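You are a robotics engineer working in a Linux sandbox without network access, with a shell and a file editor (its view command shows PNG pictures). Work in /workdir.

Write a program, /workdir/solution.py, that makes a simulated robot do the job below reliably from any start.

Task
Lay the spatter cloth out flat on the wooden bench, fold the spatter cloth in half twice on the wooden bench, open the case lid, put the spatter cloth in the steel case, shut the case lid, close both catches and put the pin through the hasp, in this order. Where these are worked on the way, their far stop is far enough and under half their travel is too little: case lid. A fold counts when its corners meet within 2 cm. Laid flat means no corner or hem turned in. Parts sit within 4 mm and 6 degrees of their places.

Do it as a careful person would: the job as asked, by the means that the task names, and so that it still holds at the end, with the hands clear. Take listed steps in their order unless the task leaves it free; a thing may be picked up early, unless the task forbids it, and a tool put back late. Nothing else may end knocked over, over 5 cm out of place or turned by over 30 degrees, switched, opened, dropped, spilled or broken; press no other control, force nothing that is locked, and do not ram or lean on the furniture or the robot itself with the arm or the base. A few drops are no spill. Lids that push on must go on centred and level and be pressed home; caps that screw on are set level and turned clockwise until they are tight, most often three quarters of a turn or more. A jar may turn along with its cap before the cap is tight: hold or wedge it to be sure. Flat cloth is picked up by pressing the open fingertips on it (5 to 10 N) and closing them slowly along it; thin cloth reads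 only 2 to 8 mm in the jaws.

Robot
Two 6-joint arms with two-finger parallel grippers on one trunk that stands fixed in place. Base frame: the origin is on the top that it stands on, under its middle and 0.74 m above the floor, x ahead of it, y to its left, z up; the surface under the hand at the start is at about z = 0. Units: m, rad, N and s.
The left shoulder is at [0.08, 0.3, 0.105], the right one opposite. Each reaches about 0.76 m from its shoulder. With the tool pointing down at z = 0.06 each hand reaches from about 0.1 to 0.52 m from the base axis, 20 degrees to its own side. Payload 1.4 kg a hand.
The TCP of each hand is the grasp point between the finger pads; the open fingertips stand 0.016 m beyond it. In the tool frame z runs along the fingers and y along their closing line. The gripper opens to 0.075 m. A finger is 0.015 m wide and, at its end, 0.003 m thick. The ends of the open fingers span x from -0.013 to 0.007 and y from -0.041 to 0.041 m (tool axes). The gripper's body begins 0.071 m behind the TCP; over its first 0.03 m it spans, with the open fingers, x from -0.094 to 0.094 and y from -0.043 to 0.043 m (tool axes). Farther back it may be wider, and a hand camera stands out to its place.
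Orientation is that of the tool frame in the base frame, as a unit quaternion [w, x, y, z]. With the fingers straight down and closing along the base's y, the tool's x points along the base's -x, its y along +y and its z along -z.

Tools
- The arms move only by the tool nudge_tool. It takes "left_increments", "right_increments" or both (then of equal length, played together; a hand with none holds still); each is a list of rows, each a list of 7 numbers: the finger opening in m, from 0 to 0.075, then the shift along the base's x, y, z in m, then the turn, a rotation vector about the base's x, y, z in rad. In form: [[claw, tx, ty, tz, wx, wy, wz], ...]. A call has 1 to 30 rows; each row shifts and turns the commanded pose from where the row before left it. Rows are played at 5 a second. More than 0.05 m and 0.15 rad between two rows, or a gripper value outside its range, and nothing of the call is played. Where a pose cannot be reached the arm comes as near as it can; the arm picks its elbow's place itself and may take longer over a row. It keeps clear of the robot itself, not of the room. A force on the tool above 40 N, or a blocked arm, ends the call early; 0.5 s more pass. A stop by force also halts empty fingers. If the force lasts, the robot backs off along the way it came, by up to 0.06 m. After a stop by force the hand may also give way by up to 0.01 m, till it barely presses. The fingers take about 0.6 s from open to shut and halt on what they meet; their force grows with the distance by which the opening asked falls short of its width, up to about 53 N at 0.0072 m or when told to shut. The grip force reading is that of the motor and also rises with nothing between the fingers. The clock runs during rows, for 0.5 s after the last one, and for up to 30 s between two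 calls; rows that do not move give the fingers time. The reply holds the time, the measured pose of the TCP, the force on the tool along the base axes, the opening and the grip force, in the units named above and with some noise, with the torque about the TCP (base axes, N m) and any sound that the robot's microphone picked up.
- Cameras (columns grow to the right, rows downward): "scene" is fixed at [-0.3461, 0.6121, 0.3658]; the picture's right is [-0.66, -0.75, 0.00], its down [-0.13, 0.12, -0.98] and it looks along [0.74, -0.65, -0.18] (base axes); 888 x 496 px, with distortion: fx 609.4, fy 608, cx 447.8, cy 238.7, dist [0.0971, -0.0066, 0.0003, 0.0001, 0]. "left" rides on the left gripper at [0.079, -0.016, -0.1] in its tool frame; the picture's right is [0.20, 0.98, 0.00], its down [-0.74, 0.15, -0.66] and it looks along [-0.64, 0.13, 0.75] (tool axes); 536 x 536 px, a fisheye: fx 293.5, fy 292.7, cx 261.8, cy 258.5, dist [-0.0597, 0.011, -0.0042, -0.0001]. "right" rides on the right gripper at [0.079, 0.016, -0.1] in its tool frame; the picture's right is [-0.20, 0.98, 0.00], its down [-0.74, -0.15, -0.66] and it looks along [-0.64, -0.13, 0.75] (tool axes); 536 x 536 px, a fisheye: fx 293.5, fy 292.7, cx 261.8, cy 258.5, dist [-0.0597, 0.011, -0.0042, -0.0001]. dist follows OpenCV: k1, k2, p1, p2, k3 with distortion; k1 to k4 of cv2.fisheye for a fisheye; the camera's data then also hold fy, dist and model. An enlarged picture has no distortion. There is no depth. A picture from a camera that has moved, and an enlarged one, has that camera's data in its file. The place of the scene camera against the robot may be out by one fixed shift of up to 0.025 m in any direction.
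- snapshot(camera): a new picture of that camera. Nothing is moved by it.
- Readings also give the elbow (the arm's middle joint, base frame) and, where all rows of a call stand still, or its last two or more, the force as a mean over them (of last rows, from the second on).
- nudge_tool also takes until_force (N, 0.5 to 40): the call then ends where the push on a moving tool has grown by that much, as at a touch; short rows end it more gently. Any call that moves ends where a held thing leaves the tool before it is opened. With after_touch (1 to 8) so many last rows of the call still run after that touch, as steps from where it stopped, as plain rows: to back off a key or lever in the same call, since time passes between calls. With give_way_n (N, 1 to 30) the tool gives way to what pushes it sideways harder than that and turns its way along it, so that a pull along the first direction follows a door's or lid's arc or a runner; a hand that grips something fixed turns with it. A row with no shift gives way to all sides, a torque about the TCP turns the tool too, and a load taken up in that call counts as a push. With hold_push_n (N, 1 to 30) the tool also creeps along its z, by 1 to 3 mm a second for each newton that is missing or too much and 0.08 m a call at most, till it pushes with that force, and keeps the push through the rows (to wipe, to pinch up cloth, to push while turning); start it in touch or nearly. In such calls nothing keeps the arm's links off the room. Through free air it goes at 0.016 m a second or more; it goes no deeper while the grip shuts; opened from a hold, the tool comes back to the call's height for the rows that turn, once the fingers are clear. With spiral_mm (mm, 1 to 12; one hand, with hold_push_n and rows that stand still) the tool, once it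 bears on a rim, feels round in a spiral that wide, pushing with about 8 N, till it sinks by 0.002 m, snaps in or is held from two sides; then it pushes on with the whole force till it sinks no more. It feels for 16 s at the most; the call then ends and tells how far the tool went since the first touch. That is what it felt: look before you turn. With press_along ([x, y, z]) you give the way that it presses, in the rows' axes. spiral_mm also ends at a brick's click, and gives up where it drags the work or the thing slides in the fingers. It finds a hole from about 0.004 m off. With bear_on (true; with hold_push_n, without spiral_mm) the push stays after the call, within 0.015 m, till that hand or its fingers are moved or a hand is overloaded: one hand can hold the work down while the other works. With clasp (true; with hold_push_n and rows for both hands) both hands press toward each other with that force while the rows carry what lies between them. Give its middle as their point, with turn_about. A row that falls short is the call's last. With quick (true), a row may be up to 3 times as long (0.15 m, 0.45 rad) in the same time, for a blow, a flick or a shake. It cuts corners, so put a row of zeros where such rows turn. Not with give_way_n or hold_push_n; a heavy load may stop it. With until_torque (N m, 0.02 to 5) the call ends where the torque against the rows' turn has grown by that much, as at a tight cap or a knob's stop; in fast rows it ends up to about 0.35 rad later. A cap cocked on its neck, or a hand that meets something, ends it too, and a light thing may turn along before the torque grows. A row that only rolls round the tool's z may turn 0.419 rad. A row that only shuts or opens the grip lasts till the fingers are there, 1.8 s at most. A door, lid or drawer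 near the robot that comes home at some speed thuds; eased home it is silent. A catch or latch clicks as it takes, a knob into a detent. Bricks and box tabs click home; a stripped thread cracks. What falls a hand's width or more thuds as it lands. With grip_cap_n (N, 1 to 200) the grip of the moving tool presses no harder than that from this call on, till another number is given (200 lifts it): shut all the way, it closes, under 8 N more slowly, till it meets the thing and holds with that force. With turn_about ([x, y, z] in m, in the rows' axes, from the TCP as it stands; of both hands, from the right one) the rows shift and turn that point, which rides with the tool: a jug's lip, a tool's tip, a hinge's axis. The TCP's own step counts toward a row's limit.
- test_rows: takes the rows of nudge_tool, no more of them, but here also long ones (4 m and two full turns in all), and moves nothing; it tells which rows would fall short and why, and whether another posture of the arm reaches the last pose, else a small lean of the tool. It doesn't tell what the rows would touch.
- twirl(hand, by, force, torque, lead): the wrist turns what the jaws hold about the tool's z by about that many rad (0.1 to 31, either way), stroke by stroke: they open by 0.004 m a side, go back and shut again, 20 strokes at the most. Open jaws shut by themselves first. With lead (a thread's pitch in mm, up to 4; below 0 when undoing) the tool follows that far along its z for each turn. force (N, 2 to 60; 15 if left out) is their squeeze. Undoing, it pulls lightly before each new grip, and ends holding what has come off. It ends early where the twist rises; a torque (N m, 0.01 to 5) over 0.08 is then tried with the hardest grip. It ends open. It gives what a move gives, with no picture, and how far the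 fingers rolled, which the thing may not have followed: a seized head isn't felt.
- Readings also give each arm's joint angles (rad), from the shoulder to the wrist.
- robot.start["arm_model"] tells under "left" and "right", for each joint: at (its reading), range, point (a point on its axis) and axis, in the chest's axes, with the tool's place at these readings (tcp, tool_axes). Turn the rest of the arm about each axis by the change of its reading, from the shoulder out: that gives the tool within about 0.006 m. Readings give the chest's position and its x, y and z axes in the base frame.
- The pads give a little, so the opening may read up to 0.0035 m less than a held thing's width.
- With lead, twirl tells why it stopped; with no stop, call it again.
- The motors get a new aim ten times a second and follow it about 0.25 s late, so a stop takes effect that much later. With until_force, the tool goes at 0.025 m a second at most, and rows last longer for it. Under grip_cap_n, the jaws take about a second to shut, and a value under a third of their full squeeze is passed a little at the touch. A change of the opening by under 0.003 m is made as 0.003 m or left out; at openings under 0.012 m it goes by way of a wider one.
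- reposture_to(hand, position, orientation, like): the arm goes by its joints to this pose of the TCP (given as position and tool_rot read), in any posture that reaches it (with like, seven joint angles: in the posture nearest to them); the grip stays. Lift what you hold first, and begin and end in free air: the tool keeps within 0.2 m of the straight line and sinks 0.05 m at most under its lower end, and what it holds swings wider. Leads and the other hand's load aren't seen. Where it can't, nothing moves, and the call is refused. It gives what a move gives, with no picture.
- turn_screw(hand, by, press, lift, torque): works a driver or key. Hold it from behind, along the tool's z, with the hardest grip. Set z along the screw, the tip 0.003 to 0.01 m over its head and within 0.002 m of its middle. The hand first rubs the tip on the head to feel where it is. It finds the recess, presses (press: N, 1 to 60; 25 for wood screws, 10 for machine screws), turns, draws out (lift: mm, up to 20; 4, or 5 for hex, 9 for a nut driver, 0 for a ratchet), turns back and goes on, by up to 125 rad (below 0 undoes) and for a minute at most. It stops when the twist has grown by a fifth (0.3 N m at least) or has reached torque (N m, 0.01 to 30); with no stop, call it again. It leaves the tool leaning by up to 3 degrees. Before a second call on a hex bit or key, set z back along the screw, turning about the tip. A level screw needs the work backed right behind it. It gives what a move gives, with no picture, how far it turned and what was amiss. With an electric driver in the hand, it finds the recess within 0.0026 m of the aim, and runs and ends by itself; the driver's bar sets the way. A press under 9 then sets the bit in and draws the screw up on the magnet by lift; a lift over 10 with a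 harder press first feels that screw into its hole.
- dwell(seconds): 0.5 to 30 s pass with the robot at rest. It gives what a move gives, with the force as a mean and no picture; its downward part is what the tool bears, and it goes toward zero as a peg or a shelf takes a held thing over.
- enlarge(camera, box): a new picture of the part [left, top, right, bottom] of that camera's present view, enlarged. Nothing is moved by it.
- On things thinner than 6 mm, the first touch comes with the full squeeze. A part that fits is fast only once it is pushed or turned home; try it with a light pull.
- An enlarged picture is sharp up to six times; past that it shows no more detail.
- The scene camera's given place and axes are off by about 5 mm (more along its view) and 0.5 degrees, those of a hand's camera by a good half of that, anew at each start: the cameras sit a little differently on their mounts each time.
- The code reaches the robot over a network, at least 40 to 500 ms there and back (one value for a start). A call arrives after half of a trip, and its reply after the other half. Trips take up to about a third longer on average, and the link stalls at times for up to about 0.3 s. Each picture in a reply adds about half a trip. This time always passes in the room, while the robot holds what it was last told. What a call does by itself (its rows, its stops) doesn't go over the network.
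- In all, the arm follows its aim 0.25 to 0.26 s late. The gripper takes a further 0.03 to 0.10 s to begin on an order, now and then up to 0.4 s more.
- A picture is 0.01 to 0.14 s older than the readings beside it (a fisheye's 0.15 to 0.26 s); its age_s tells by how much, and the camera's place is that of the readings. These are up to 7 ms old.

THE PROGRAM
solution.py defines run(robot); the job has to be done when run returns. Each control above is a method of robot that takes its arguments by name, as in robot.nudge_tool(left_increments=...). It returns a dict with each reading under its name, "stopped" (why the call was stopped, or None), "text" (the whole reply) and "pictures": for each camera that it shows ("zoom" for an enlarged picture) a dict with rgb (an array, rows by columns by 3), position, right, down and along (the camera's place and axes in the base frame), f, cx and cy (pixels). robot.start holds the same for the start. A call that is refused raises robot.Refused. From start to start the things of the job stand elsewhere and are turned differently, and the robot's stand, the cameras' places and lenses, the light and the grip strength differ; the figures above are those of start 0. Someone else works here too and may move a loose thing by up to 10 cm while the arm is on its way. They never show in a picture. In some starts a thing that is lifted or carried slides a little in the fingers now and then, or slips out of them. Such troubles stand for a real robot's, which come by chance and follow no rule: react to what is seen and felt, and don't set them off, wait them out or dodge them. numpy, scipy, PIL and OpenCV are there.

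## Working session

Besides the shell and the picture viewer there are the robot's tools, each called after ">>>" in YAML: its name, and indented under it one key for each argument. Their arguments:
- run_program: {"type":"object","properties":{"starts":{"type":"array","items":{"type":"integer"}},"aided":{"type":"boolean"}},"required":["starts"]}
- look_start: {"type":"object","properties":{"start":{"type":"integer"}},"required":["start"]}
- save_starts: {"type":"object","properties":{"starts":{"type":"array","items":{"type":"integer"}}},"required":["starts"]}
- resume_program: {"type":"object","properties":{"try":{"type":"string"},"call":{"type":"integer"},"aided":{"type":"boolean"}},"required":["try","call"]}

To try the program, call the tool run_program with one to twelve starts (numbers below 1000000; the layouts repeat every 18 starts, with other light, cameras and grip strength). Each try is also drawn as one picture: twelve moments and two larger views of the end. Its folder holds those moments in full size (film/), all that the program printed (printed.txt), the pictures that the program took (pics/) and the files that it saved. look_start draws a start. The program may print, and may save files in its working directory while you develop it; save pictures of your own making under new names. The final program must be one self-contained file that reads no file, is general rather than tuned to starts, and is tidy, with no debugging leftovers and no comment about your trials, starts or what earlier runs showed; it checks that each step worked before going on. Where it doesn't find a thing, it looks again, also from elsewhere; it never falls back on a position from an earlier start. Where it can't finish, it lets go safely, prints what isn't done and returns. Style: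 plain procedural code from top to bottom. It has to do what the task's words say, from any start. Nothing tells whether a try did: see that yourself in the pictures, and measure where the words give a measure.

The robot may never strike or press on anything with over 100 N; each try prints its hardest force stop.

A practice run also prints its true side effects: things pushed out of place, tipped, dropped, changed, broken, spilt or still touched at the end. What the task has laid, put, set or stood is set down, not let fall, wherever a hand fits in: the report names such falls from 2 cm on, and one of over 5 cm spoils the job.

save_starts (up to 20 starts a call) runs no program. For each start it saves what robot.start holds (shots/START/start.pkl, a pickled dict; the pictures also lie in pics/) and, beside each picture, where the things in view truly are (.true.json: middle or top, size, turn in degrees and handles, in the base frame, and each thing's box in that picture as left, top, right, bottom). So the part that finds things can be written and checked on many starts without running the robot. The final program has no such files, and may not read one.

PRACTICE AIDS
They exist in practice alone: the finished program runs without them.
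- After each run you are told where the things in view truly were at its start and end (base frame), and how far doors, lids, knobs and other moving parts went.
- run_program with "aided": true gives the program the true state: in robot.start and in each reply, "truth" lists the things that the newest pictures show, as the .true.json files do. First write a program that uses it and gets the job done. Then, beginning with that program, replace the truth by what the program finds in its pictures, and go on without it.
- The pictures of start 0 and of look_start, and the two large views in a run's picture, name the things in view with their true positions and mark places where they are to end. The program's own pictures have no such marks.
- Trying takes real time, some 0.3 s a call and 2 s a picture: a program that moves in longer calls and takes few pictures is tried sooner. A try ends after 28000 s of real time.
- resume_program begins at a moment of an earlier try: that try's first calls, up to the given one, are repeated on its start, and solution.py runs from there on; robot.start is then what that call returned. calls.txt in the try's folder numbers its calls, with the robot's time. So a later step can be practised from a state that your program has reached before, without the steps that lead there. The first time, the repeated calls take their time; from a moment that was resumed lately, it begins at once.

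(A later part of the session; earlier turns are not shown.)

```bash
cd /workdir; ls runs | tail -14; for s in 118 10 4 0 112; do echo == $s; grep -E "STATE fold1|strip|KIND|TENT 2" runs/033_start$s/log.txt | cut -c1-260; done; cat dev/mk.py; cat dev/v28.py
```

```text
032_start7
032_start8
033_start0
033_start10
033_start108
033_start112
033_start115
033_start116
033_start118
033_start12
033_start17
033_start4
033_start7
033_start8
== 118
[8 t=9 w=14] KIND {'out': 1.0, 'zip': 0, 'upright': 0}
[201 t=346 w=708] TENT 2 0.00811 [[7.1059,-2.1126,0.0],[-0.6198,8.0865,0.0]] [[94.1085,156.2437,3.0],[96.2409,-146.0719,1.0],[-89.135,-143.9593,9.0],[-94.7283,148.1572,1.0]] [0.0021,0.0025]
[228 t=400 w=829] STATE fold1 0.52 0.009 [[-0.038,-0.174,0.006],[-0.036,-0.475,0.004],[-0.042,-0.475,0.001],[-0.036,-0.176,0.004]] pairs mm [301.0,299.0,3.0,7.0,301.0,299.0]
[228 t=400 w=829] strip 0.309 0.1536 -0.0009611
[229 t=405 w=834]     raise_strip_middle/hover/travel r 17 tip [-0.0453,-0.3244,0.0657] F [0.9,0.2,0.8] M [0.0,0.01,-0.01] w 0.075 0.1 
[230 t=406 w=836]     raise_strip_middle/pinch/bear_down r 3 tip [-0.0398,-0.3306,0.0128] F [0.0,0.6,1.4] M [0.0,0.03,-0.02] w 0.075 0.1 
[231 t=407 w=838]     raise_strip_middle/pinch/bear_down/settle r 1 tip [-0.0429,-0.3319,0.0077] F [0.3,0.0,0.6] M [-0.03,-0.02,-0.01] w 0.075 0.1 
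[232 t=408 w=839]     raise_strip_middle/pinch/bear_down/settle r 1 tip [-0.043,-0.3306,0.0081] F [-0.8,0.9,0.6] M [-0.01,0.03,0.01] w 0.075 0.1 
[233 t=409 w=841]     raise_strip_middle/pinch/bear_down/shift r 1 tip [-0.0414,-0.3306,0.003] F [0.7,1.7,7.2] M [-0.25,0.0,-0.01] w 0.0749 0.1 
[234 t=410 w=848]     fold_second/raise_strip_middle/pinch/bear_down r 5 tip [-0.0414,-0.3306,0.003] F [1.8,0.3,6.6] M [-0.23,0.03,0.0] w 0.0749 0.1 
[235 t=410 w=851]   view 56 right fold_second/raise_strip_middle/pinch [[-0.038,-0.174,0.006],[-0.036,-0.475,0.003],[-0.042,-0.475,0.001],[-0.036,-0.176,0.004]] 0.52 0.009
[236 t=420 w=896]     fold_twice/fold_second/raise_strip_middle/pinch r 19 tip [-0.0422,-0.3314,0.0027] F [0.7,0.4,7.9] M [-0.02,0.03,0.02] w 0.0022 30 
[237 t=421 w=901]     raise_strip_middle/pinch/ease/shift r 1 tip [-0.0463,-0.3335,0.0123] F [-1.9,0.1,-1.6] M [0.01,-0.01,-0.04] w 0.0022 30.2 
[238 t=421 w=902]   view 57 right fold_second/raise_strip_middle/pinch [[-0.004,-0.221,0.01],[-0.013,-0.435,0.002],[-0.019,-0.442,0.001],[-0.002,-0.22,0.005]] 0.46 0.036
[239 t=422 w=906]     fold_second/raise_strip_middle/go r 1 tip [-0.0413,-0.3307,0.0122] F [-2.5,-0.2,-0.5] M [0.03,0.0,-0.03] w 0.0022 29.9 
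[240 t=424 w=910]     fold_twice/fold_second/raise_strip_middle/fingers r 4 tip [-0.0413,-0.3307,0.0122] F [-1.4,-0.7,0.2] M [-0.02,0.05,0.03] w 0.0402 0.1 
[241 t=425 w=912]     fold_twice/fold_second/raise_strip_middle/shift r 2 tip [-0.0428,-0.3306,0.0394] F [0.3,-0.5,-0.7] M [-0.01,-0.05,0.01] w 0.0402 0.1 
[242 t=426 w=913]     raise_strip_middle/close_on/go r 2 tip [-0.0931,-0.328,0.0434] F [2.9,0.2,0.1] M [-0.01,-0.05,0.03] w 0.0452 0 
[243 t=427 w=914]     raise_strip_middle/close_on/go r 1 tip [-0.0945,-0.3287,0.0184] F [0.4,0.4,0.0] M [-0.02,0.0,0.0] w 0.0452 0 
[244 t=428 w=917]     fold_second/raise_strip_middle/close_on/settle r 1 tip [-0.0965,-0.3292,0.0068] F [-0.3,0.7,0.8] M [-0.02,0.02,-0.02] w 0.0452 0 
[245 t=428 w=918]   view 58 right fold_second/raise_strip_middle/close_on [[-0.003,-0.219,0.006],[-0.013,-0.438,0.002],[-0.018,-0.443,0.001],[-0.002,-0.22,0.004]] 0.46 0.04
[246 t=441 w=960]     fold_second/raise_strip_middle/close_on/fingers r 11 tip [-0.098,-0.3285,0.0054] F [0.3,0.1,0.5] M [0.0,0.01,0.02] w 0.0042 16.6 
[247 t=441 w=961]   view 59 right fold_second/raise_strip_middle/close_on [[-0.006,-0.23,0.007],[-0.013,-0.428,0.002],[-0.017,-0.433,0.001],[-0.006,-0.231,0.005]] 0.4 0.048
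[248 t=457 w=997]     fold_twice/fold_second/raise_strip_middle/fingers r 4 tip [-0.0974,-0.329,0.0052] F [0.4,-0.8,-0.3] M [-0.01,0.02,0.0] w 0.0402 0.1 
[249 t=458 w=1000]     fold_twice/fold_second/raise_strip_middle/shift r 2 tip [-0.1012,-0.3294,0.0343] F [-0.5,0.2,-1.4] M [0.02,-0.01,-0.06] w 0.0402 0.1 
[250 t=459 w=1001]     raise_strip_middle/close_on/go r 2 tip [-0.1422,-0.3286,0.0419] F [2.2,0.8,0.0] M [-0.02,-0.02,0.03] w 0.0452 0 
[251 t=460 w=1002]     raise_strip_middle/close_on/go r 1 tip [-0.1463,-0.3298,0.017] F [-1.3,-0.4,0.9] M [-0.03,0.0,0.05] w 0.0452 0 
[252 t=461 w=1004]     fold_second/raise_strip_middle/close_on/settle r 1 tip [-0.1461,-0.3294,0.0063] F [0.6,-0.3,0.8] M [0.02,-0.01,0.03] w 0.0452 0.1 
[253 t=462 w=1006]     fold_second/raise_strip_middle/close_on/settle r 1 tip [-0.1465,-0.3295,0.0054] F [-0.2,-0.5,0.4] M [-0.04,0.01,0.0] w 0.0452 0.1 
[254 t=462 w=1008]     fold_second/raise_strip_middle/close_on/settle r 1 tip [-0.1467,-0.3287,0.0054] F [-1.5,0.0,-0.2] M [0.0,-0.03,0.03] w 0.0452 0 
[255 t=463 w=1011]     fold_second/raise_strip_middle/close_on/settle r 1 tip [-0.1462,-0.3286,0.0058] F [-0.7,-0.7,0.5] M [-0.02,-0.03,0.04] w 0.0452 0.2 
[256 t=463 w=1013]   view 60 right fold_second/raise_strip_middle/close_on [[-0.005,-0.227,0.006],[-0.012,-0.431,0.002],[-0.016,-0.435,0.001],[-0.005,-0.228,0.005]] 0.43 0.048
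[257 t=477 w=1055]     fold_second/raise_strip_middle/close_on/fingers r 11 tip [-0.1465,-0.3273,0.0059] F [-0.8,-0.2,0.0] M [0.03,-0.04,-0.01] w 0.0035 11 
[258 t=477 w=1057]   view 61 right fold_second/raise_strip_middle/close_on [[-0.013,-0.226,0.007],[-0.02,-0.428,0.002],[-0.023,-0.432,0.001],[-0.012,-0.227,0.005]] 0.38 0.055
[259 t=479 w=1065]     raise_strip_middle/draw/carry r 6 tip [-0.1453,-0.3267,0.0641] F [1.3,0.5,-0.4] M [-0.03,-0.01,0.0] w 0.0035 11.1 
[260 t=480 w=1067]     fold_second/raise_strip_middle/draw/settle r 1 tip [-0.1449,-0.3288,0.0692] F [-0.2,-0.1,-1.5] M [-0.01,0.0,-0.01] w 0.0035 11.1 
== 10
[8 t=9 w=12] KIND {'out': 0.0, 'zip': 0, 'upright': 0}
[126 t=221 w=411] TENT 2 0.007389 [[7.2502,-1.4257,0.0],[6.6314,-1.4483,0.0]] [[-95.6824,151.0008,1.0],[102.3138,149.5525,1.0],[97.6232,-155.4361,1.0],[-90.3731,-154.0104,2.0]] [0.0022,0.0022]
[154 t=279 w=535] STATE fold1 0.52 0.014 [[-0.034,-0.182,0.001],[-0.031,-0.184,0.002],[-0.039,-0.489,0.005],[-0.042,-0.486,0.003]] pairs mm [4.0,5.0,304.0,305.0,307.0,302.0]
[154 t=279 w=535] strip 0.3122 0.1527 -0.002966
[155 t=284 w=540]     raise_strip_middle/hover/travel r 21 tip [-0.0365,-0.3407,0.0631] F [-1.8,0.8,-0.5] M [-0.03,-0.06,-0.05] w 0.0749 0.2 
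[156 t=286 w=542]     raise_strip_middle/pinch/bear_down r 3 tip [-0.0414,-0.3428,0.0125] F [0.2,-0.2,1.6] M [-0.01,0.04,-0.02] w 0.0749 0 
[157 t=286 w=543]     raise_strip_middle/pinch/bear_down/settle r 1 tip [-0.0399,-0.3431,0.0092] F [0.2,0.3,1.3] M [-0.01,0.0,-0.02] w 0.0749 0 
[158 t=287 w=545]     raise_strip_middle/pinch/bear_down/shift r 1 tip [-0.0396,-0.343,0.0011] F [2.4,0.2,7.3] M [0.05,0.02,-0.03] w 0.0749 0.1 
[159 t=289 w=549]     fold_second/raise_strip_middle/pinch/bear_down r 5 tip [-0.0392,-0.3429,0.0009] F [0.8,0.2,6.0] M [0.09,0.03,0.0] w 0.0749 0 
[160 t=289 w=551]   view 40 right fold_second/raise_strip_middle/pinch [[-0.034,-0.182,0.001],[-0.031,-0.184,0.002],[-0.039,-0.489,0.005],[-0.042,-0.486,0.003]] 0.52 0.014
[161 t=296 w=574]     fold_twice/fold_second/raise_strip_middle/pinch r 19 tip [-0.04,-0.3461,0.0011] F [0.6,-0.3,9.2] M [-0.03,0.04,-0.01] w 0.0038 38.1 
[162 t=297 w=577]     raise_strip_middle/pinch/ease/shift r 1 tip [-0.0455,-0.3454,0.0087] F [-0.1,-0.2,-1.5] M [0.02,-0.01,0.02] w 0.0038 38.4 
[163 t=298 w=579]     raise_strip_middle/pinch/ease/settle r 1 tip [-0.0369,-0.3455,0.019] F [-1.7,-0.1,-0.9] M [-0.03,-0.03,0.01] w 0.0038 38.1 
[164 t=298 w=581]   view 41 right fold_second/raise_strip_middle/pinch [[-0.017,-0.202,0.001],[-0.001,-0.248,0.002],[-0.011,-0.449,0.004],[-0.016,-0.448,0.002]] 0.43 0.054
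[165 t=299 w=583]     fold_second/raise_strip_middle/go r 1 tip [-0.0367,-0.3436,0.0135] F [2.0,-1.4,0.1] M [-0.01,0.04,0.04] w 0.0038 38.4 
[166 t=301 w=589]     fold_twice/fold_second/raise_strip_middle/fingers r 4 tip [-0.0372,-0.3436,0.0135] F [-0.3,-0.4,0.3] M [0.0,0.03,-0.01] w 0.0398 0.1 
[167 t=302 w=593]     fold_twice/fold_second/raise_strip_middle/shift r 2 tip [-0.0426,-0.3444,0.0372] F [-0.2,-1.4,-1.2] M [-0.01,-0.04,0.02] w 0.0398 0 
[168 t=303 w=595]     raise_strip_middle/close_on/go r 2 tip [-0.0882,-0.339,0.0438] F [2.1,-0.3,-0.2] M [-0.04,0.0,0.0] w 0.0448 0.1 
[169 t=304 w=597]     raise_strip_middle/close_on/go r 1 tip [-0.0945,-0.3397,0.016] F [0.8,-0.8,0.6] M [-0.04,0.02,0.03] w 0.0448 0.1 
[170 t=305 w=598]     fold_second/raise_strip_middle/close_on/settle r 1 tip [-0.093,-0.3395,0.0092] F [0.6,-0.7,0.8] M [0.0,0.03,0.03] w 0.0448 0 
[171 t=306 w=600]     fold_second/raise_strip_middle/close_on/settle r 1 tip [-0.0931,-0.3402,0.0078] F [0.1,0.3,0.7] M [-0.04,0.0,0.0] w 0.0448 0 
[172 t=306 w=601]   view 42 right fold_second/raise_strip_middle/close_on [[-0.017,-0.201,0.001],[-0.001,-0.247,0.002],[-0.01,-0.451,0.005],[-0.016,-0.449,0.003]] 0.45 0.036
[173 t=314 w=624]     fold_second/raise_strip_middle/close_on/fingers r 11 tip [-0.0935,-0.3393,0.0069] F [-0.9,-0.1,0.4] M [0.01,0.06,0.01] w 0.0034 11.7 
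[174 t=314 w=626]   view 43 right fold_second/raise_strip_middle/close_on [[-0.021,-0.198,0.001],[-0.004,-0.253,0.003],[-0.016,-0.44,0.005],[-0.023,-0.44,0.002]] 0.42 0.039
[175 t=321 w=643]     fold_twice/fold_second/raise_strip_middle/fingers r 4 tip [-0.0937,-0.3388,0.0069] F [-1.2,0.2,0.3] M [-0.02,0.0,-0.01] w 0.0405 0 
[176 t=322 w=647]     fold_twice/fold_second/raise_strip_middle/shift r 2 tip [-0.0966,-0.3389,0.0354] F [1.1,0.0,-0.8] M [0.04,0.0,0.03] w 0.0405 0.1 
[177 t=323 w=648]     raise_strip_middle/close_on/go r 2 tip [-0.1362,-0.3397,0.0424] F [0.9,0.3,-0.4] M [0.03,-0.04,-0.01] w 0.0454 0 
[178 t=324 w=650]     raise_strip_middle/close_on/go r 1 tip [-0.1427,-0.3382,0.016] F [-0.4,-0.1,0.5] M [-0.02,0.03,0.03] w 0.0454 0.1 
[179 t=325 w=652]     fold_second/raise_strip_middle/close_on/settle r 1 tip [-0.1427,-0.3384,0.007] F [1.3,-0.6,1.3] M [-0.01,0.02,0.02] w 0.0454 0 
[180 t=325 w=653]   view 44 right fold_second/raise_strip_middle/close_on [[-0.021,-0.196,0.001],[-0.003,-0.25,0.001],[-0.017,-0.444,0.004],[-0.023,-0.444,0.002]] 0.43 0.038
[181 t=339 w=695]     fold_second/raise_strip_middle/close_on/fingers r 11 tip [-0.1437,-0.3376,0.0051] F [-0.2,-0.8,-0.5] M [0.01,-0.03,0.03] w 0.0032 23.5 
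[182 t=339 w=698]   view 45 right fold_second/raise_strip_middle/close_on [[-0.036,-0.188,0.001],[-0.015,-0.24,0.002],[-0.028,-0.45,0.004],[-0.032,-0.449,0.002]] 0.4 0.038
[183 t=341 w=706]     raise_strip_middle/draw/carry r 6 tip [-0.1443,-0.3386,0.0636] F [-0.4,1.3,-0.8] M [0.0,-0.02,0.0] w 0.0031 23.2 
[184 t=342 w=709]     fold_second/raise_strip_middle/draw/settle r 1 tip [-0.1419,-0.3381,0.0711] F [-0.4,0.0,-0.3] M [-0.02,-0.08,0.01] w 0.0031 22.8 
    if getattr(D, 'strip', 0): raise RuntimeError('no unfold')
== 4
[8 t=10 w=14] KIND {'out': 1.0, 'zip': 0, 'upright': 1}
[122 t=226 w=404] TENT 2 0.01118 [[10.4968,-3.8413,0.0],[5.9901,-2.1909,0.0]] [[-99.0011,155.6374,1.0],[104.9912,153.4464,1.0],[98.726,-151.4807,1.0],[-88.2293,-147.6394,1.0]] [0.0025,0.0023]
[141 t=266 w=498] STATE fold1 0.52 0.014 [[-0.038,-0.173,0.001],[-0.034,-0.175,0.002],[-0.038,-0.482,0.003],[-0.042,-0.476,0.002]] pairs mm [5.0,7.0,303.0,307.0,309.0,301.0]
[141 t=266 w=498] strip 0.312 0.1471 -0.001359
[142 t=272 w=504]     raise_strip_middle/hover/travel r 24 tip [-0.0424,-0.3285,0.0627] F [1.5,0.1,0.4] M [0.0,0.02,0.0] w 0.075 0.1 
[143 t=273 w=505]     raise_strip_middle/pinch/bear_down r 3 tip [-0.0422,-0.3324,0.013] F [0.5,0.3,0.9] M [-0.01,0.01,-0.03] w 0.075 0.1 
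[144 t=274 w=506]     raise_strip_middle/pinch/bear_down/settle r 1 tip [-0.0437,-0.3321,0.0086] F [-0.3,0.0,0.9] M [-0.01,0.02,0.0] w 0.075 0.1 
[145 t=275 w=508]     raise_strip_middle/pinch/bear_down/shift r 1 tip [-0.0436,-0.3321,0.0] F [1.4,0.8,6.4] M [-0.1,0.05,0.02] w 0.075 0 
[146 t=277 w=514]     fold_second/raise_strip_middle/pinch/bear_down r 5 tip [-0.0436,-0.3321,0.0] F [1.4,0.3,6.6] M [-0.11,0.11,0.0] w 0.075 0.1 
[147 t=277 w=516]   view 38 right fold_second/raise_strip_middle/pinch [[-0.038,-0.173,0.001],[-0.034,-0.175,0.002],[-0.038,-0.482,0.003],[-0.042,-0.476,0.002]] 0.52 0.014
[148 t=287 w=544]     fold_twice/fold_second/raise_strip_middle/pinch r 19 tip [-0.0458,-0.3325,0.0001] F [0.4,0.2,8.2] M [-0.02,0.04,0.02] w 0.0042 8.7 
[149 t=288 w=547]     raise_strip_middle/pinch/ease/shift r 1 tip [-0.0479,-0.3337,0.0109] F [-0.9,0.2,-0.9] M [0.01,-0.01,-0.01] w 0.0042 8 
[150 t=288 w=548]   view 39 right fold_second/raise_strip_middle/pinch [[-0.021,-0.202,0.001],[-0.007,-0.233,0.001],[-0.02,-0.459,0.003],[-0.026,-0.453,0.002]] 0.45 0.038
[151 t=289 w=551]     fold_second/raise_strip_middle/go r 1 tip [-0.0429,-0.3316,0.0123] F [-2.0,-0.7,-0.5] M [-0.02,0.0,-0.01] w 0.0042 7.9 
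[152 t=291 w=556]     fold_twice/fold_second/raise_strip_middle/fingers r 4 tip [-0.0427,-0.3326,0.0123] F [-1.4,-0.4,-0.7] M [0.02,0.02,0.01] w 0.0401 0.2 
[153 t=292 w=559]     fold_twice/fold_second/raise_strip_middle/shift r 2 tip [-0.0436,-0.3325,0.0398] F [0.2,0.7,-1.3] M [-0.02,-0.04,0.02] w 0.0401 0 
[154 t=293 w=560]     raise_strip_middle/close_on/go r 2 tip [-0.0906,-0.332,0.0429] F [3.3,-0.4,0.8] M [-0.03,-0.05,-0.01] w 0.0451 0.1 
[155 t=294 w=561]     raise_strip_middle/close_on/go r 1 tip [-0.0942,-0.331,0.0163] F [0.9,0.4,1.1] M [-0.01,0.02,-0.02] w 0.0451 0.1 
[156 t=295 w=562]     fold_second/raise_strip_middle/close_on/settle r 1 tip [-0.096,-0.3308,0.0073] F [-1.1,-0.1,0.2] M [-0.04,0.01,-0.01] w 0.0451 0.1 
[157 t=296 w=565]     fold_second/raise_strip_middle/close_on/settle r 1 tip [-0.0958,-0.3313,0.0073] F [-0.8,-0.4,0.2] M [-0.02,0.03,0.0] w 0.0451 0.1 
[158 t=296 w=566]   view 40 right fold_second/raise_strip_middle/close_on [[-0.019,-0.2,0.001],[-0.005,-0.23,0.001],[-0.018,-0.461,0.003],[-0.024,-0.455,0.002]] 0.46 0.022
[159 t=299 w=577]     fold_second/raise_strip_middle/close_on/fingers r 11 tip [-0.0969,-0.3308,0.0054] F [-2.2,0.1,-0.5] M [-0.01,0.0,0.06] w 0.008 0.3 stopped in row 8 (right hand): the held thing left the tool; the commanded pose is now the measured one sto
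[160 t=299 w=579]   view 41 right fold_second/raise_strip_middle/close_on [[-0.021,-0.201,0.001],[-0.006,-0.236,0.001],[-0.02,-0.458,0.003],[-0.025,-0.452,0.002]] 0.44 0.035
[161 t=301 w=585]     fold_twice/fold_second/raise_strip_middle/fingers r 4 tip [-0.0971,-0.3314,0.0052] F [0.7,-0.4,0.3] M [-0.01,-0.01,0.01] w 0.0395 0 
[162 t=302 w=587]     fold_twice/fold_second/raise_strip_middle/shift r 2 tip [-0.0985,-0.3309,0.0358] F [0.4,-0.2,-0.4] M [0.03,-0.02,0.06] w 0.0395 0 
[163 t=303 w=588]     raise_strip_middle/close_on/go r 2 tip [-0.1377,-0.332,0.0428] F [1.3,0.2,0.5] M [-0.04,-0.04,-0.02] w 0.0445 0 
[164 t=304 w=590]     raise_strip_middle/close_on/go r 1 tip [-0.1423,-0.3304,0.0158] F [-0.2,0.0,1.6] M [-0.01,0.01,-0.04] w 0.0445 0.1 
[165 t=305 w=592]     fold_second/raise_strip_middle/close_on/settle r 1 tip [-0.1424,-0.3305,0.0073] F [0.0,-0.4,0.3] M [-0.03,0.02,0.02] w 0.0445 0 
[166 t=305 w=594]   view 42 right fold_second/raise_strip_middle/close_on [[-0.02,-0.197,0.001],[-0.004,-0.231,0.001],[-0.02,-0.458,0.003],[-0.025,-0.452,0.002]] 0.46 0.026
[167 t=313 w=619]     fold_second/raise_strip_middle/close_on/fingers r 11 tip [-0.1425,-0.3297,0.0063] F [0.0,-0.8,1.4] M [-0.01,-0.03,-0.02] w 0.0036 6.5 
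< truncated lines 119-140 >
...,0.0,0.0] w 0.0275 0.1 
[175 t=344 w=663]     fold_twice/fold_second/raise_strip_middle/settle r 1 tip [-0.0204,-0.3356,0.0075] F [-0.1,0.4,-0.6] M [0.0,-0.01,0.02] w 0.0275 0 
[176 t=344 w=665]   view 44 right fold_twice/fold_second/raise_strip_middle [[0.035,-0.205,0.001],[0.038,-0.226,0.003],[0.023,-0.471,0.001],[0.036,-0.459,0.005]] 0.47 0.039
[177 t=347 w=671]     fold_twice/fold_second/raise_strip_middle/fingers r 5 tip [-0.022,-0.3353,0.0067] F [-0.8,0.1,0.5] M [0.04,-0.02,-0.08] w 0.0029 52.7 
[178 t=347 w=673]   view 45 right fold_twice/fold_second/raise_strip_middle [[0.037,-0.209,0.001],[0.046,-0.262,0.003],[0.023,-0.468,0.002],[0.035,-0.458,0.005]] 0.47 0.038
[179 t=349 w=678]     fold_twice/fold_second/raise_strip_middle/fingers r 2 tip [-0.022,-0.3353,0.0067] F [-1.8,0.2,0.5] M [0.0,-0.02,0.04] w 0.0278 0.1 
[180 t=350 w=682]     fold_second/raise_strip_middle/go r 2 tip [-0.0402,-0.3353,0.0043] F [2.4,0.2,0.5] M [0.01,-0.04,-0.03] w 0.0278 0.1 
[181 t=351 w=684]     fold_twice/fold_second/raise_strip_middle/settle r 1 tip [-0.0472,-0.3363,0.0055] F [2.9,0.3,-0.5] M [0.02,0.0,-0.04] w 0.0278 0.1 
[182 t=352 w=687]     fold_twice/fold_second/raise_strip_middle/settle r 1 tip [-0.0491,-0.3354,0.006] F [-0.3,-0.1,-0.6] M [0.0,-0.04,0.0] w 0.0278 0 
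[183 t=353 w=690]     fold_twice/fold_second/raise_strip_middle/settle r 1 tip [-0.0456,-0.3342,0.0093] F [-2.2,-1.1,-1.0] M [0.01,-0.01,0.02] w 0.0278 0 
[184 t=354 w=692]     fold_twice/fold_second/raise_strip_middle/settle r 1 tip [-0.0461,-0.3343,0.0094] F [-0.9,-1.1,0.9] M [0.0,0.02,0.01] w 0.0278 0.1 
[185 t=354 w=694]   view 46 right fold_twice/fold_second/raise_strip_middle [[0.023,-0.207,0.001],[0.033,-0.254,0.003],[0.016,-0.466,0.003],[0.028,-0.457,0.006]] 0.48 0.041
[186 t=357 w=702]     fold_twice/fold_second/raise_strip_middle/fingers r 5 tip [-0.0448,-0.3341,0.01] F [-0.2,0.1,-0.5] M [0.01,-0.03,0.03] w 0.0026 53.1 
[187 t=357 w=705]   view 47 right fold_twice/fold_second/raise_strip_middle [[0.023,-0.207,0.001],[0.03,-0.256,0.003],[0.016,-0.458,0.003],[0.027,-0.454,0.005]] 0.46 0.039
[188 t=359 w=710]     fold_twice/fold_second/raise_strip_middle/fingers r 2 tip [-0.0453,-0.3339,0.0102] F [0.2,-0.3,-0.1] M [-0.03,0.0,0.02] w 0.0283 0.1 
[189 t=360 w=713]     fold_second/raise_strip_middle/go r 2 tip [-0.0662,-0.3357,0.0071] F [1.0,0.7,-0.6] M [0.01,0.03,-0.01] w 0.0283 0 
[190 t=361 w=715]     fold_twice/fold_second/raise_strip_middle/settle r 1 tip [-0.0679,-0.3353,0.0078] F [2.2,0.6,0.6] M [-0.03,0.01,0.0] w 0.0283 0 
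[191 t=361 w=718]   view 48 right fold_twice/fold_second/raise_strip_middle [[0.023,-0.207,0.001],[0.029,-0.26,0.004],[0.013,-0.456,0.007],[0.022,-0.452,0.015]] 0.47 0.041
[192 t=364 w=725]     fold_twice/fold_second/raise_strip_middle/fingers r 5 tip [-0.0688,-0.3348,0.0082] F [-0.1,-0.2,0.0] M [0.0,-0.04,-0.02] w 0.0026 52.9 
[193 t=364 w=726]   view 49 right fold_twice/fold_second/raise_strip_middle [[0.023,-0.21,0.001],[0.032,-0.281,0.004],[0.012,-0.448,0.006],[0.023,-0.454,0.009]] 0.45 0.043
[194 t=370 w=741]     fold_twice/fold_second/raise_strip_middle/fingers r 2 tip [-0.0689,-0.3343,0.0082] F [1.0,-0.4,-0.3] M [0.0,0.0,-0.02] w 0.0275 0.1 
[195 t=372 w=745]     fold_second/raise_strip_middle/go r 2 tip [-0.0872,-0.335,0.0079] F [2.2,0.3,0.4] M [0.02,0.02,0.01] w 0.0275 0.1 
[196 t=372 w=748]     fold_twice/fold_second/raise_strip_middle/settle r 1 tip [-0.0921,-0.3354,0.0081] F [1.9,-0.2,-0.7] M [0.03,0.01,0.01] w 0.0275 0.1 
[197 t=374 w=752]     fold_twice/fold_second/raise_strip_middle/settle r 1 tip [-0.0923,-0.3354,0.0077] F [0.6,-0.7,-0.1] M [-0.01,0.0,0.04] w 0.0275 0 
[198 t=374 w=755]     fold_twice/fold_second/raise_strip_middle/settle r 1 tip [-0.0924,-0.3349,0.0077] F [-0.1,0.4,-0.2] M [-0.05,-0.02,0.04] w 0.0275 0.1 
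[199 t=376 w=758]     fold_twice/fold_second/raise_strip_middle/settle r 1 tip [-0.0924,-0.3349,0.0077] F [0.5,-0.9,-0.6] M [0.01,0.01,0.01] w 0.0275 0.2 
[200 t=376 w=761]   view 50 right fold_twice/fold_second/raise_strip_middle [[0.023,-0.214,0.001],[0.017,-0.292,0.007],[0.009,-0.442,0.006],[0.023,-0.452,0.008]] 0.46 0.043
[201 t=378 w=767]     fold_twice/fold_second/raise_strip_middle/fingers r 5 tip [-0.0923,-0.335,0.0077] F [0.5,1.2,-0.2] M [-0.05,-0.06,-0.01] w 0.0026 53.2 
[202 t=378 w=769]   view 51 right fold_twice/fold_second/raise_strip_middle [[0.021,-0.217,0.001],[0.016,-0.304,0.009],[0.005,-0.43,0.005],[0.02,-0.451,0.008]] 0.44 0.049
[203 t=380 w=777]     raise_strip_middle/draw/carry r 6 tip [-0.0914,-0.3349,0.0668] F [-0.5,0.2,-0.9] M [-0.01,-0.05,0.01] w 0.0026 53.4 
[204 t=381 w=779]     fold_second/raise_strip_middle/draw/settle r 1 tip [-0.0892,-0.3345,0.07] F [-0.5,0.4,-1.1] M [-0.02,-0.02,0.03] w 0.0026 52.9 
    if getattr(D, 'strip', 0): raise RuntimeError('no unfold')
== 112
[8 t=11 w=15] KIND {'out': 1.0, 'zip': 1, 'upright': 0}
[187 t=372 w=689] TENT 2 0.01068 [[-2.2016,-10.4537,0.0],[-2.532,0.3141,0.0]] [[-105.7725,157.776,1.0],[103.2405,158.0901,1.0],[96.8106,-149.8076,1.0],[-99.0121,-139.3539,1.0]] [0.0023,0.0023]
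[210 t=421 w=809] STATE fold1 0.51 0.026 [[-0.039,-0.173,0.001],[-0.032,-0.173,0.002],[-0.04,-0.481,0.007],[-0.041,-0.472,0.005]] pairs mm [7.0,9.0,299.0,308.0,308.0,299.0]
[210 t=421 w=809] strip 0.3065 0.1438 -0.01123
[211 t=428 w=816]     raise_strip_middle/hover/travel r 24 tip [-0.0374,-0.3382,0.0636] F [1.1,0.0,1.1] M [0.03,0.02,-0.05] w 0.075 0.1 
[212 t=430 w=818]     raise_strip_middle/pinch/bear_down r 3 tip [-0.0374,-0.3383,0.0113] F [-1.0,0.0,0.5] M [0.0,0.03,0.01] w 0.075 0.1 
[213 t=431 w=820]     raise_strip_middle/pinch/bear_down/settle r 1 tip [-0.0372,-0.3395,0.0096] F [0.6,0.4,0.7] M [0.03,0.06,-0.03] w 0.075 0 
[214 t=432 w=822]     raise_strip_middle/pinch/bear_down/shift r 1 tip [-0.0375,-0.3406,0.0043] F [0.2,2.1,7.3] M [-0.28,0.06,-0.03] w 0.0749 0.2 
[215 t=434 w=828]     fold_second/raise_strip_middle/pinch/bear_down r 5 tip [-0.0371,-0.3399,0.0042] F [1.5,1.3,7.7] M [-0.25,0.03,0.0] w 0.0749 0.1 
[216 t=434 w=831]   view 50 right fold_second/raise_strip_middle/pinch [[-0.039,-0.173,0.001],[-0.032,-0.173,0.002],[-0.04,-0.481,0.007],[-0.041,-0.472,0.005]] 0.51 0.026
[217 t=456 w=900]     fold_twice/fold_second/raise_strip_middle/pinch r 19 tip [-0.0379,-0.3417,0.0038] F [-0.7,-0.9,8.3] M [-0.01,0.09,0.02] w 0.0032 54.1 
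[218 t=457 w=905]     raise_strip_middle/pinch/ease/shift r 1 tip [-0.0443,-0.3437,0.0137] F [-0.9,-0.3,-1.8] M [0.02,-0.01,-0.04] w 0.0032 54.3 
[219 t=458 w=908]     raise_strip_middle/pinch/ease/settle r 1 tip [-0.0342,-0.3411,0.0199] F [-1.9,-0.2,0.0] M [0.02,-0.03,-0.01] w 0.0032 53.7 
[220 t=459 w=912]     raise_strip_middle/pinch/ease/settle r 1 tip [-0.0349,-0.3412,0.0176] F [0.6,0.7,0.3] M [0.03,-0.03,-0.01] w 0.0032 54.2 
[221 t=459 w=914]   view 51 right fold_second/raise_strip_middle/pinch [[-0.022,-0.193,0.001],[-0.003,-0.252,0.001],[-0.011,-0.446,0.005],[-0.017,-0.441,0.003]] 0.45 0.044
[222 t=461 w=919]     fold_second/raise_strip_middle/go r 1 tip [-0.0373,-0.3403,0.0091] F [1.1,-0.1,1.1] M [-0.02,0.0,0.02] w 0.0032 54.3 
[223 t=467 w=937]     fold_twice/fold_second/raise_strip_middle/fingers r 2 tip [-0.0381,-0.3401,0.0069] F [0.8,-1.1,0.9] M [0.01,0.02,0.01] w 0.0283 0.2 
[224 t=468 w=942]     fold_second/raise_strip_middle/go r 2 tip [-0.0646,-0.3385,0.0081] F [-3.2,-1.1,0.4] M [-0.04,-0.02,0.0] w 0.0283 0 
[225 t=468 w=945]   view 52 right fold_twice/fold_second/raise_strip_middle [[-0.032,-0.194,0.001],[-0.017,-0.254,0.002],[-0.028,-0.452,0.005],[-0.034,-0.448,0.003]] 0.46 0.036
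[226 t=472 w=955]     fold_twice/fold_second/raise_strip_middle/fingers r 5 tip [-0.0651,-0.3386,0.0083] F [-0.8,0.5,-0.1] M [-0.05,-0.06,-0.02] w 0.0039 53.8 
[227 t=472 w=957]   view 53 right fold_twice/fold_second/raise_strip_middle [[-0.033,-0.193,0.001],[-0.017,-0.254,0.001],[-0.029,-0.447,0.005],[-0.035,-0.443,0.003]] 0.46 0.037
[228 t=474 w=963]     fold_twice/fold_second/raise_strip_middle/fingers r 2 tip [-0.0652,-0.3381,0.0083] F [-1.8,0.1,0.1] M [-0.05,-0.02,-0.02] w 0.0281 0 
[229 t=475 w=967]     fold_second/raise_strip_middle/go r 2 tip [-0.0835,-0.338,0.0083] F [1.7,1.4,2.8] M [-0.07,-0.02,0.05] w 0.0281 0.1 
[230 t=476 w=971]     fold_twice/fold_second/raise_strip_middle/settle r 1 tip [-0.0904,-0.3376,0.0083] F [2.8,0.2,2.8] M [-0.06,0.03,0.04] w 0.0281 0 
[231 t=477 w=973]     fold_twice/fold_second/raise_strip_middle/settle r 1 tip [-0.0906,-0.3376,0.0078] F [2.0,-0.4,2.3] M [-0.05,0.01,0.03] w 0.0281 0 
[232 t=478 w=976]     fold_twice/fold_second/raise_strip_middle/settle r 1 tip [-0.0906,-0.3376,0.0078] F [-0.7,-0.7,1.1] M [-0.05,-0.01,0.04] w 0.0281 0 
[233 t=480 w=978]     fold_twice/fold_second/raise_strip_middle/settle r 1 tip [-0.09,-0.3374,0.0081] F [-1.9,-0.5,2.8] M [-0.03,-0.03,0.0] w 0.0281 0.6 
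[234 t=480 w=981]   view 54 right fold_twice/fold_second/raise_strip_middle [[-0.037,-0.196,0.001],[-0.027,-0.258,0.013],[-0.057,-0.455,0.01],[-0.063,-0.45,0.007]] 0.46 0.041
[235 t=487 w=1000]     fold_twice/fold_second/raise_strip_middle/fingers r 5 tip [-0.0896,-0.336,0.0082] F [-1.1,0.1,0.6] M [-0.02,-0.04,-0.03] w 0.0046 8.5 
[236 t=487 w=1002]   view 55 right fold_twice/fold_second/raise_strip_middle [[-0.039,-0.196,0.001],[-0.029,-0.259,0.009],[-0.055,-0.445,0.006],[-0.06,-0.442,0.004]] 0.46 0.041
[237 t=489 w=1006]     fold_twice/fold_second/raise_strip_middle/fingers r 2 tip [-0.0899,-0.3344,0.0083] F [-1.1,0.0,1.1] M [0.02,-0.02,0.05] w 0.0276 0 
[238 t=490 w=1008]     fold_second/raise_strip_middle/go r 2 tip [-0.1085,-0.3368,0.0081] F [3.6,0.0,3.7] M [-0.1,0.01,0.03] w 0.0276 0.1 
[239 t=492 w=1011]     fold_twice/fold_second/raise_strip_middle/settle r 1 tip [-0.1114,-0.3364,0.0085] F [1.9,0.8,3.2] M [-0.08,-0.04,0.03] w 0.0277 0 
[240 t=492 w=1013]   view 56 right fold_twice/fold_second/raise_strip_middle [[-0.043,-0.202,0.001],[-0.041,-0.266,0.016],[-0.088,-0.46,0.008],[-0.091,-0.455,0.005]] 0.47 0.041
[241 t=499 w=1030]     fold_twice/fold_second/raise_strip_middle/fingers r 5 tip [-0.1119,-0.3363,0.0081] F [0.6,-0.9,2.1] M [-0.04,-0.01,0.0] w 0.0049 7.5 
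[242 t=499 w=1033]   view 57 right fold_twice/fold_second/raise_strip_middle [[-0.045,-0.208,0.001],[-0.051,-0.293,0.001],[-0.084,-0.448,0.006],[-0.088,-0.445,0.004]] 0.45 0.041
[243 t=501 w=1038]     fold_twice/fold_second/raise_strip_middle/fingers r 2 tip [-0.1127,-0.3355,0.0085] F [1.5,-0.3,1.8] M [-0.05,0.0,0.02] w 0.0279 0.1 
[244 t=502 w=1042]     fold_second/raise_strip_middle/go r 2 tip [-0.1315,-0.3354,0.0087] F [2.7,-0.1,4.3] M [-0.07,-0.02,0.01] w 0.0279 0 
[245 t=504 w=1045]     fold_twice/fold_second/raise_strip_middle/settle r 1 tip [-0.1357,-0.335,0.0089] F [1.8,-0.1,4.1] M [-0.13,-0.06,0.03] w 0.0279 0.1 
[246 t=505 w=1049]     fold_twice/fold_second/raise_strip_middle/settle r 1 tip [-0.1357,-0.335,0.0089] F [2.2,-0.2,4.7] M [-0.04,-0.04,0.04] w 0.0279 0.3 
[247 t=506 w=1052]     fold_twice/fold_second/raise_strip_middle/settle r 1 tip [-0.1352,-0.3349,0.0086] F [-1.2,-1.1,2.5] M [-0.02,-0.01,0.01] w 0.0279 0.2 
[248 t=507 w=1056]     fold_twice/fold_second/raise_strip_middle/settle r 1 tip [-0.1352,-0.3349,0.0086] F [-0.7,-1.7,3.7] M [-0.05,-0.01,0.02] w 0.0279 0.3 
[249 t=507 w=1059]   view 58 right fold_twice/fold_second/raise_strip_middle [[-0.061,-0.204,0.001],[-0.067,-0.286,0.001],[-0.119,-0.459,0.007],[-0.121,-0.455,0.005]] 0.46 0.039
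[250 t=510 w=1067]     fold_twice/fold_second/raise_strip_middle/fingers r 5 tip [-0.136,-0.334,0.0086] F [-0.1,0.1,4.1] M [-0.04,-0.01,-0.03] w 0.0042 54.2 
[251 t=510 w=1070]   view 59 right fold_twice/fold_second/raise_strip_middle [[-0.062,-0.207,0.001],[-0.071,-0.295,0.001],[-0.114,-0.446,0.006],[-0.116,-0.443,0.004]] 0.45 0.04
[252 t=513 w=1077]     raise_strip_middle/draw/carry r 6 tip [-0.1317,-0.3315,0.0575] F [0.3,0.3,-1.0] M [-0.04,-0.03,0.0] w 0.0042 54.5 
[253 t=514 w=1080]     fold_second/raise_strip_middle/draw/settle r 1 tip [-0.1341,-0.3341,0.07] F [-0.2,1.3,-1.2] M [-0.04,0.01,0.0] w 0.0042 54.3 
# mk.py [experiment [RUN]] : dev build (with the saved states of that run, for resumes) ; mk.py final : the plain program
import sys,pickle,glob,re,zlib,base64
src=''.join(open(f).read() for f in sorted(glob.glob('/workdir/src/[a-z]_*.py')))
if sys.argv[1:]==['final']:
    src=''.join(l for l in src.splitlines(True) if not l.rstrip().endswith('# dev'))
else:
    src+=open('/workdir/src/dev.py').read()
    if len(sys.argv)>1: src+=open(f'/workdir/src/{sys.argv[1]}.py').read()
    saved={}
    for run in sys.argv[2:]:
        for d in glob.glob(f'/workdir/runs/{int(run):03d}_*'):
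            L=pickle.load(open(d+'/log.pkl','rb')); s=int(re.search(r'start(\d+)',d).group(1))
            v=[v for v in L['views'] if v.get('model')=='fisheye']
            sc=[u['position'] for u in L['views'] if not u.get('hand')]
            if 'case0' not in L:
                import numpy as np
                L['case0']=np.array({0:(.37,.095),3:(.37,.045),4:(.42,.095),6:(.42,.095),10:(.42,.095),7:(.42,.045),12:(.42,.045),8:(.32,.145),16:(.32,.145),9:(.37,.095),13:(.37,.145),17:(.32,.195)}.get(s%18,(.32,.095))+(0,)); L['state']=dict(errors=L['state']['errors'],bench=L['state']['case'])
            if v: saved[s]=dict(scene=sc[0] if sc else saved.get(s,{}).get('scene',[9,9,9]),state=L['state'],case0=L['case0'],q=[u['q'].round(4).tolist() for u in v]+saved.get(s,{}).get('q',[]))
    if saved: src+=f"\nSAVED={base64.b64encode(zlib.compress(pickle.dumps(saved)))!r}\n"
open('/workdir/solution.py','w').write(src)
exec(open('/workdir/dev/al2.py').read()); use('b_calib','c_move','d_hold','e_see')
# v28 cols WHERE run:start ... like v27, tolerant
cols=int(sys.argv[1]); W=int(1900/cols); ims=[]
for a in sys.argv[3:]:
    run,s=map(int,a.split(':')); V=load(run,s); k=0
    for i,v in enumerate(V):
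        if set(sys.argv[2].split(','))&set(v['where']+[v.get('tag')]) and not set(os.environ.get('NOT','-').split(','))&set(v['where']+[v.get('hand') or 'scene']):
            k+=1
            if not int(os.environ.get('FROM',0))<k<=int(os.environ.get('N',99)): continue
            im=bgr(v); t=v['truth'].get('spatter cloth'); C=np.array(t['own_corners'])
            if v.get('hand'):
                dots(im,v,at_bench(*(C-S.case0).T),(255,0,0),2); im=im[0:400,70:470] if v.get('model')=='fisheye' else im
            else:
                X=(np.array(t['centre'])-v['position'])@np.array([v['right'],v['down'],v['along']]).T; u=(X[:2]/X[2]*v['f']+[v['cx'],v['cy']]).astype(int); h=int(os.environ.get('H',110))
                im=im[max(u[1]-h-10,0):u[1]+h-10,max(u[0]-h,0):u[0]+h]
            im=cv2.resize(im,(W,W),interpolation=cv2.INTER_CUBIC); cv2.putText(im,f"s{s} {i} {(v.get('hand') or '')[:1]} {v['where'][-1][:6]} {1000*v.get('grip',0):.1f}",(3,20),0,.55,(0,255,255),2); ims.append(im)
    ims+=[np.zeros((W,W,3),np.uint8)]*(-len(ims)%cols)
mont(ims,cols,'/workdir/dev/a.png',1.0)
```

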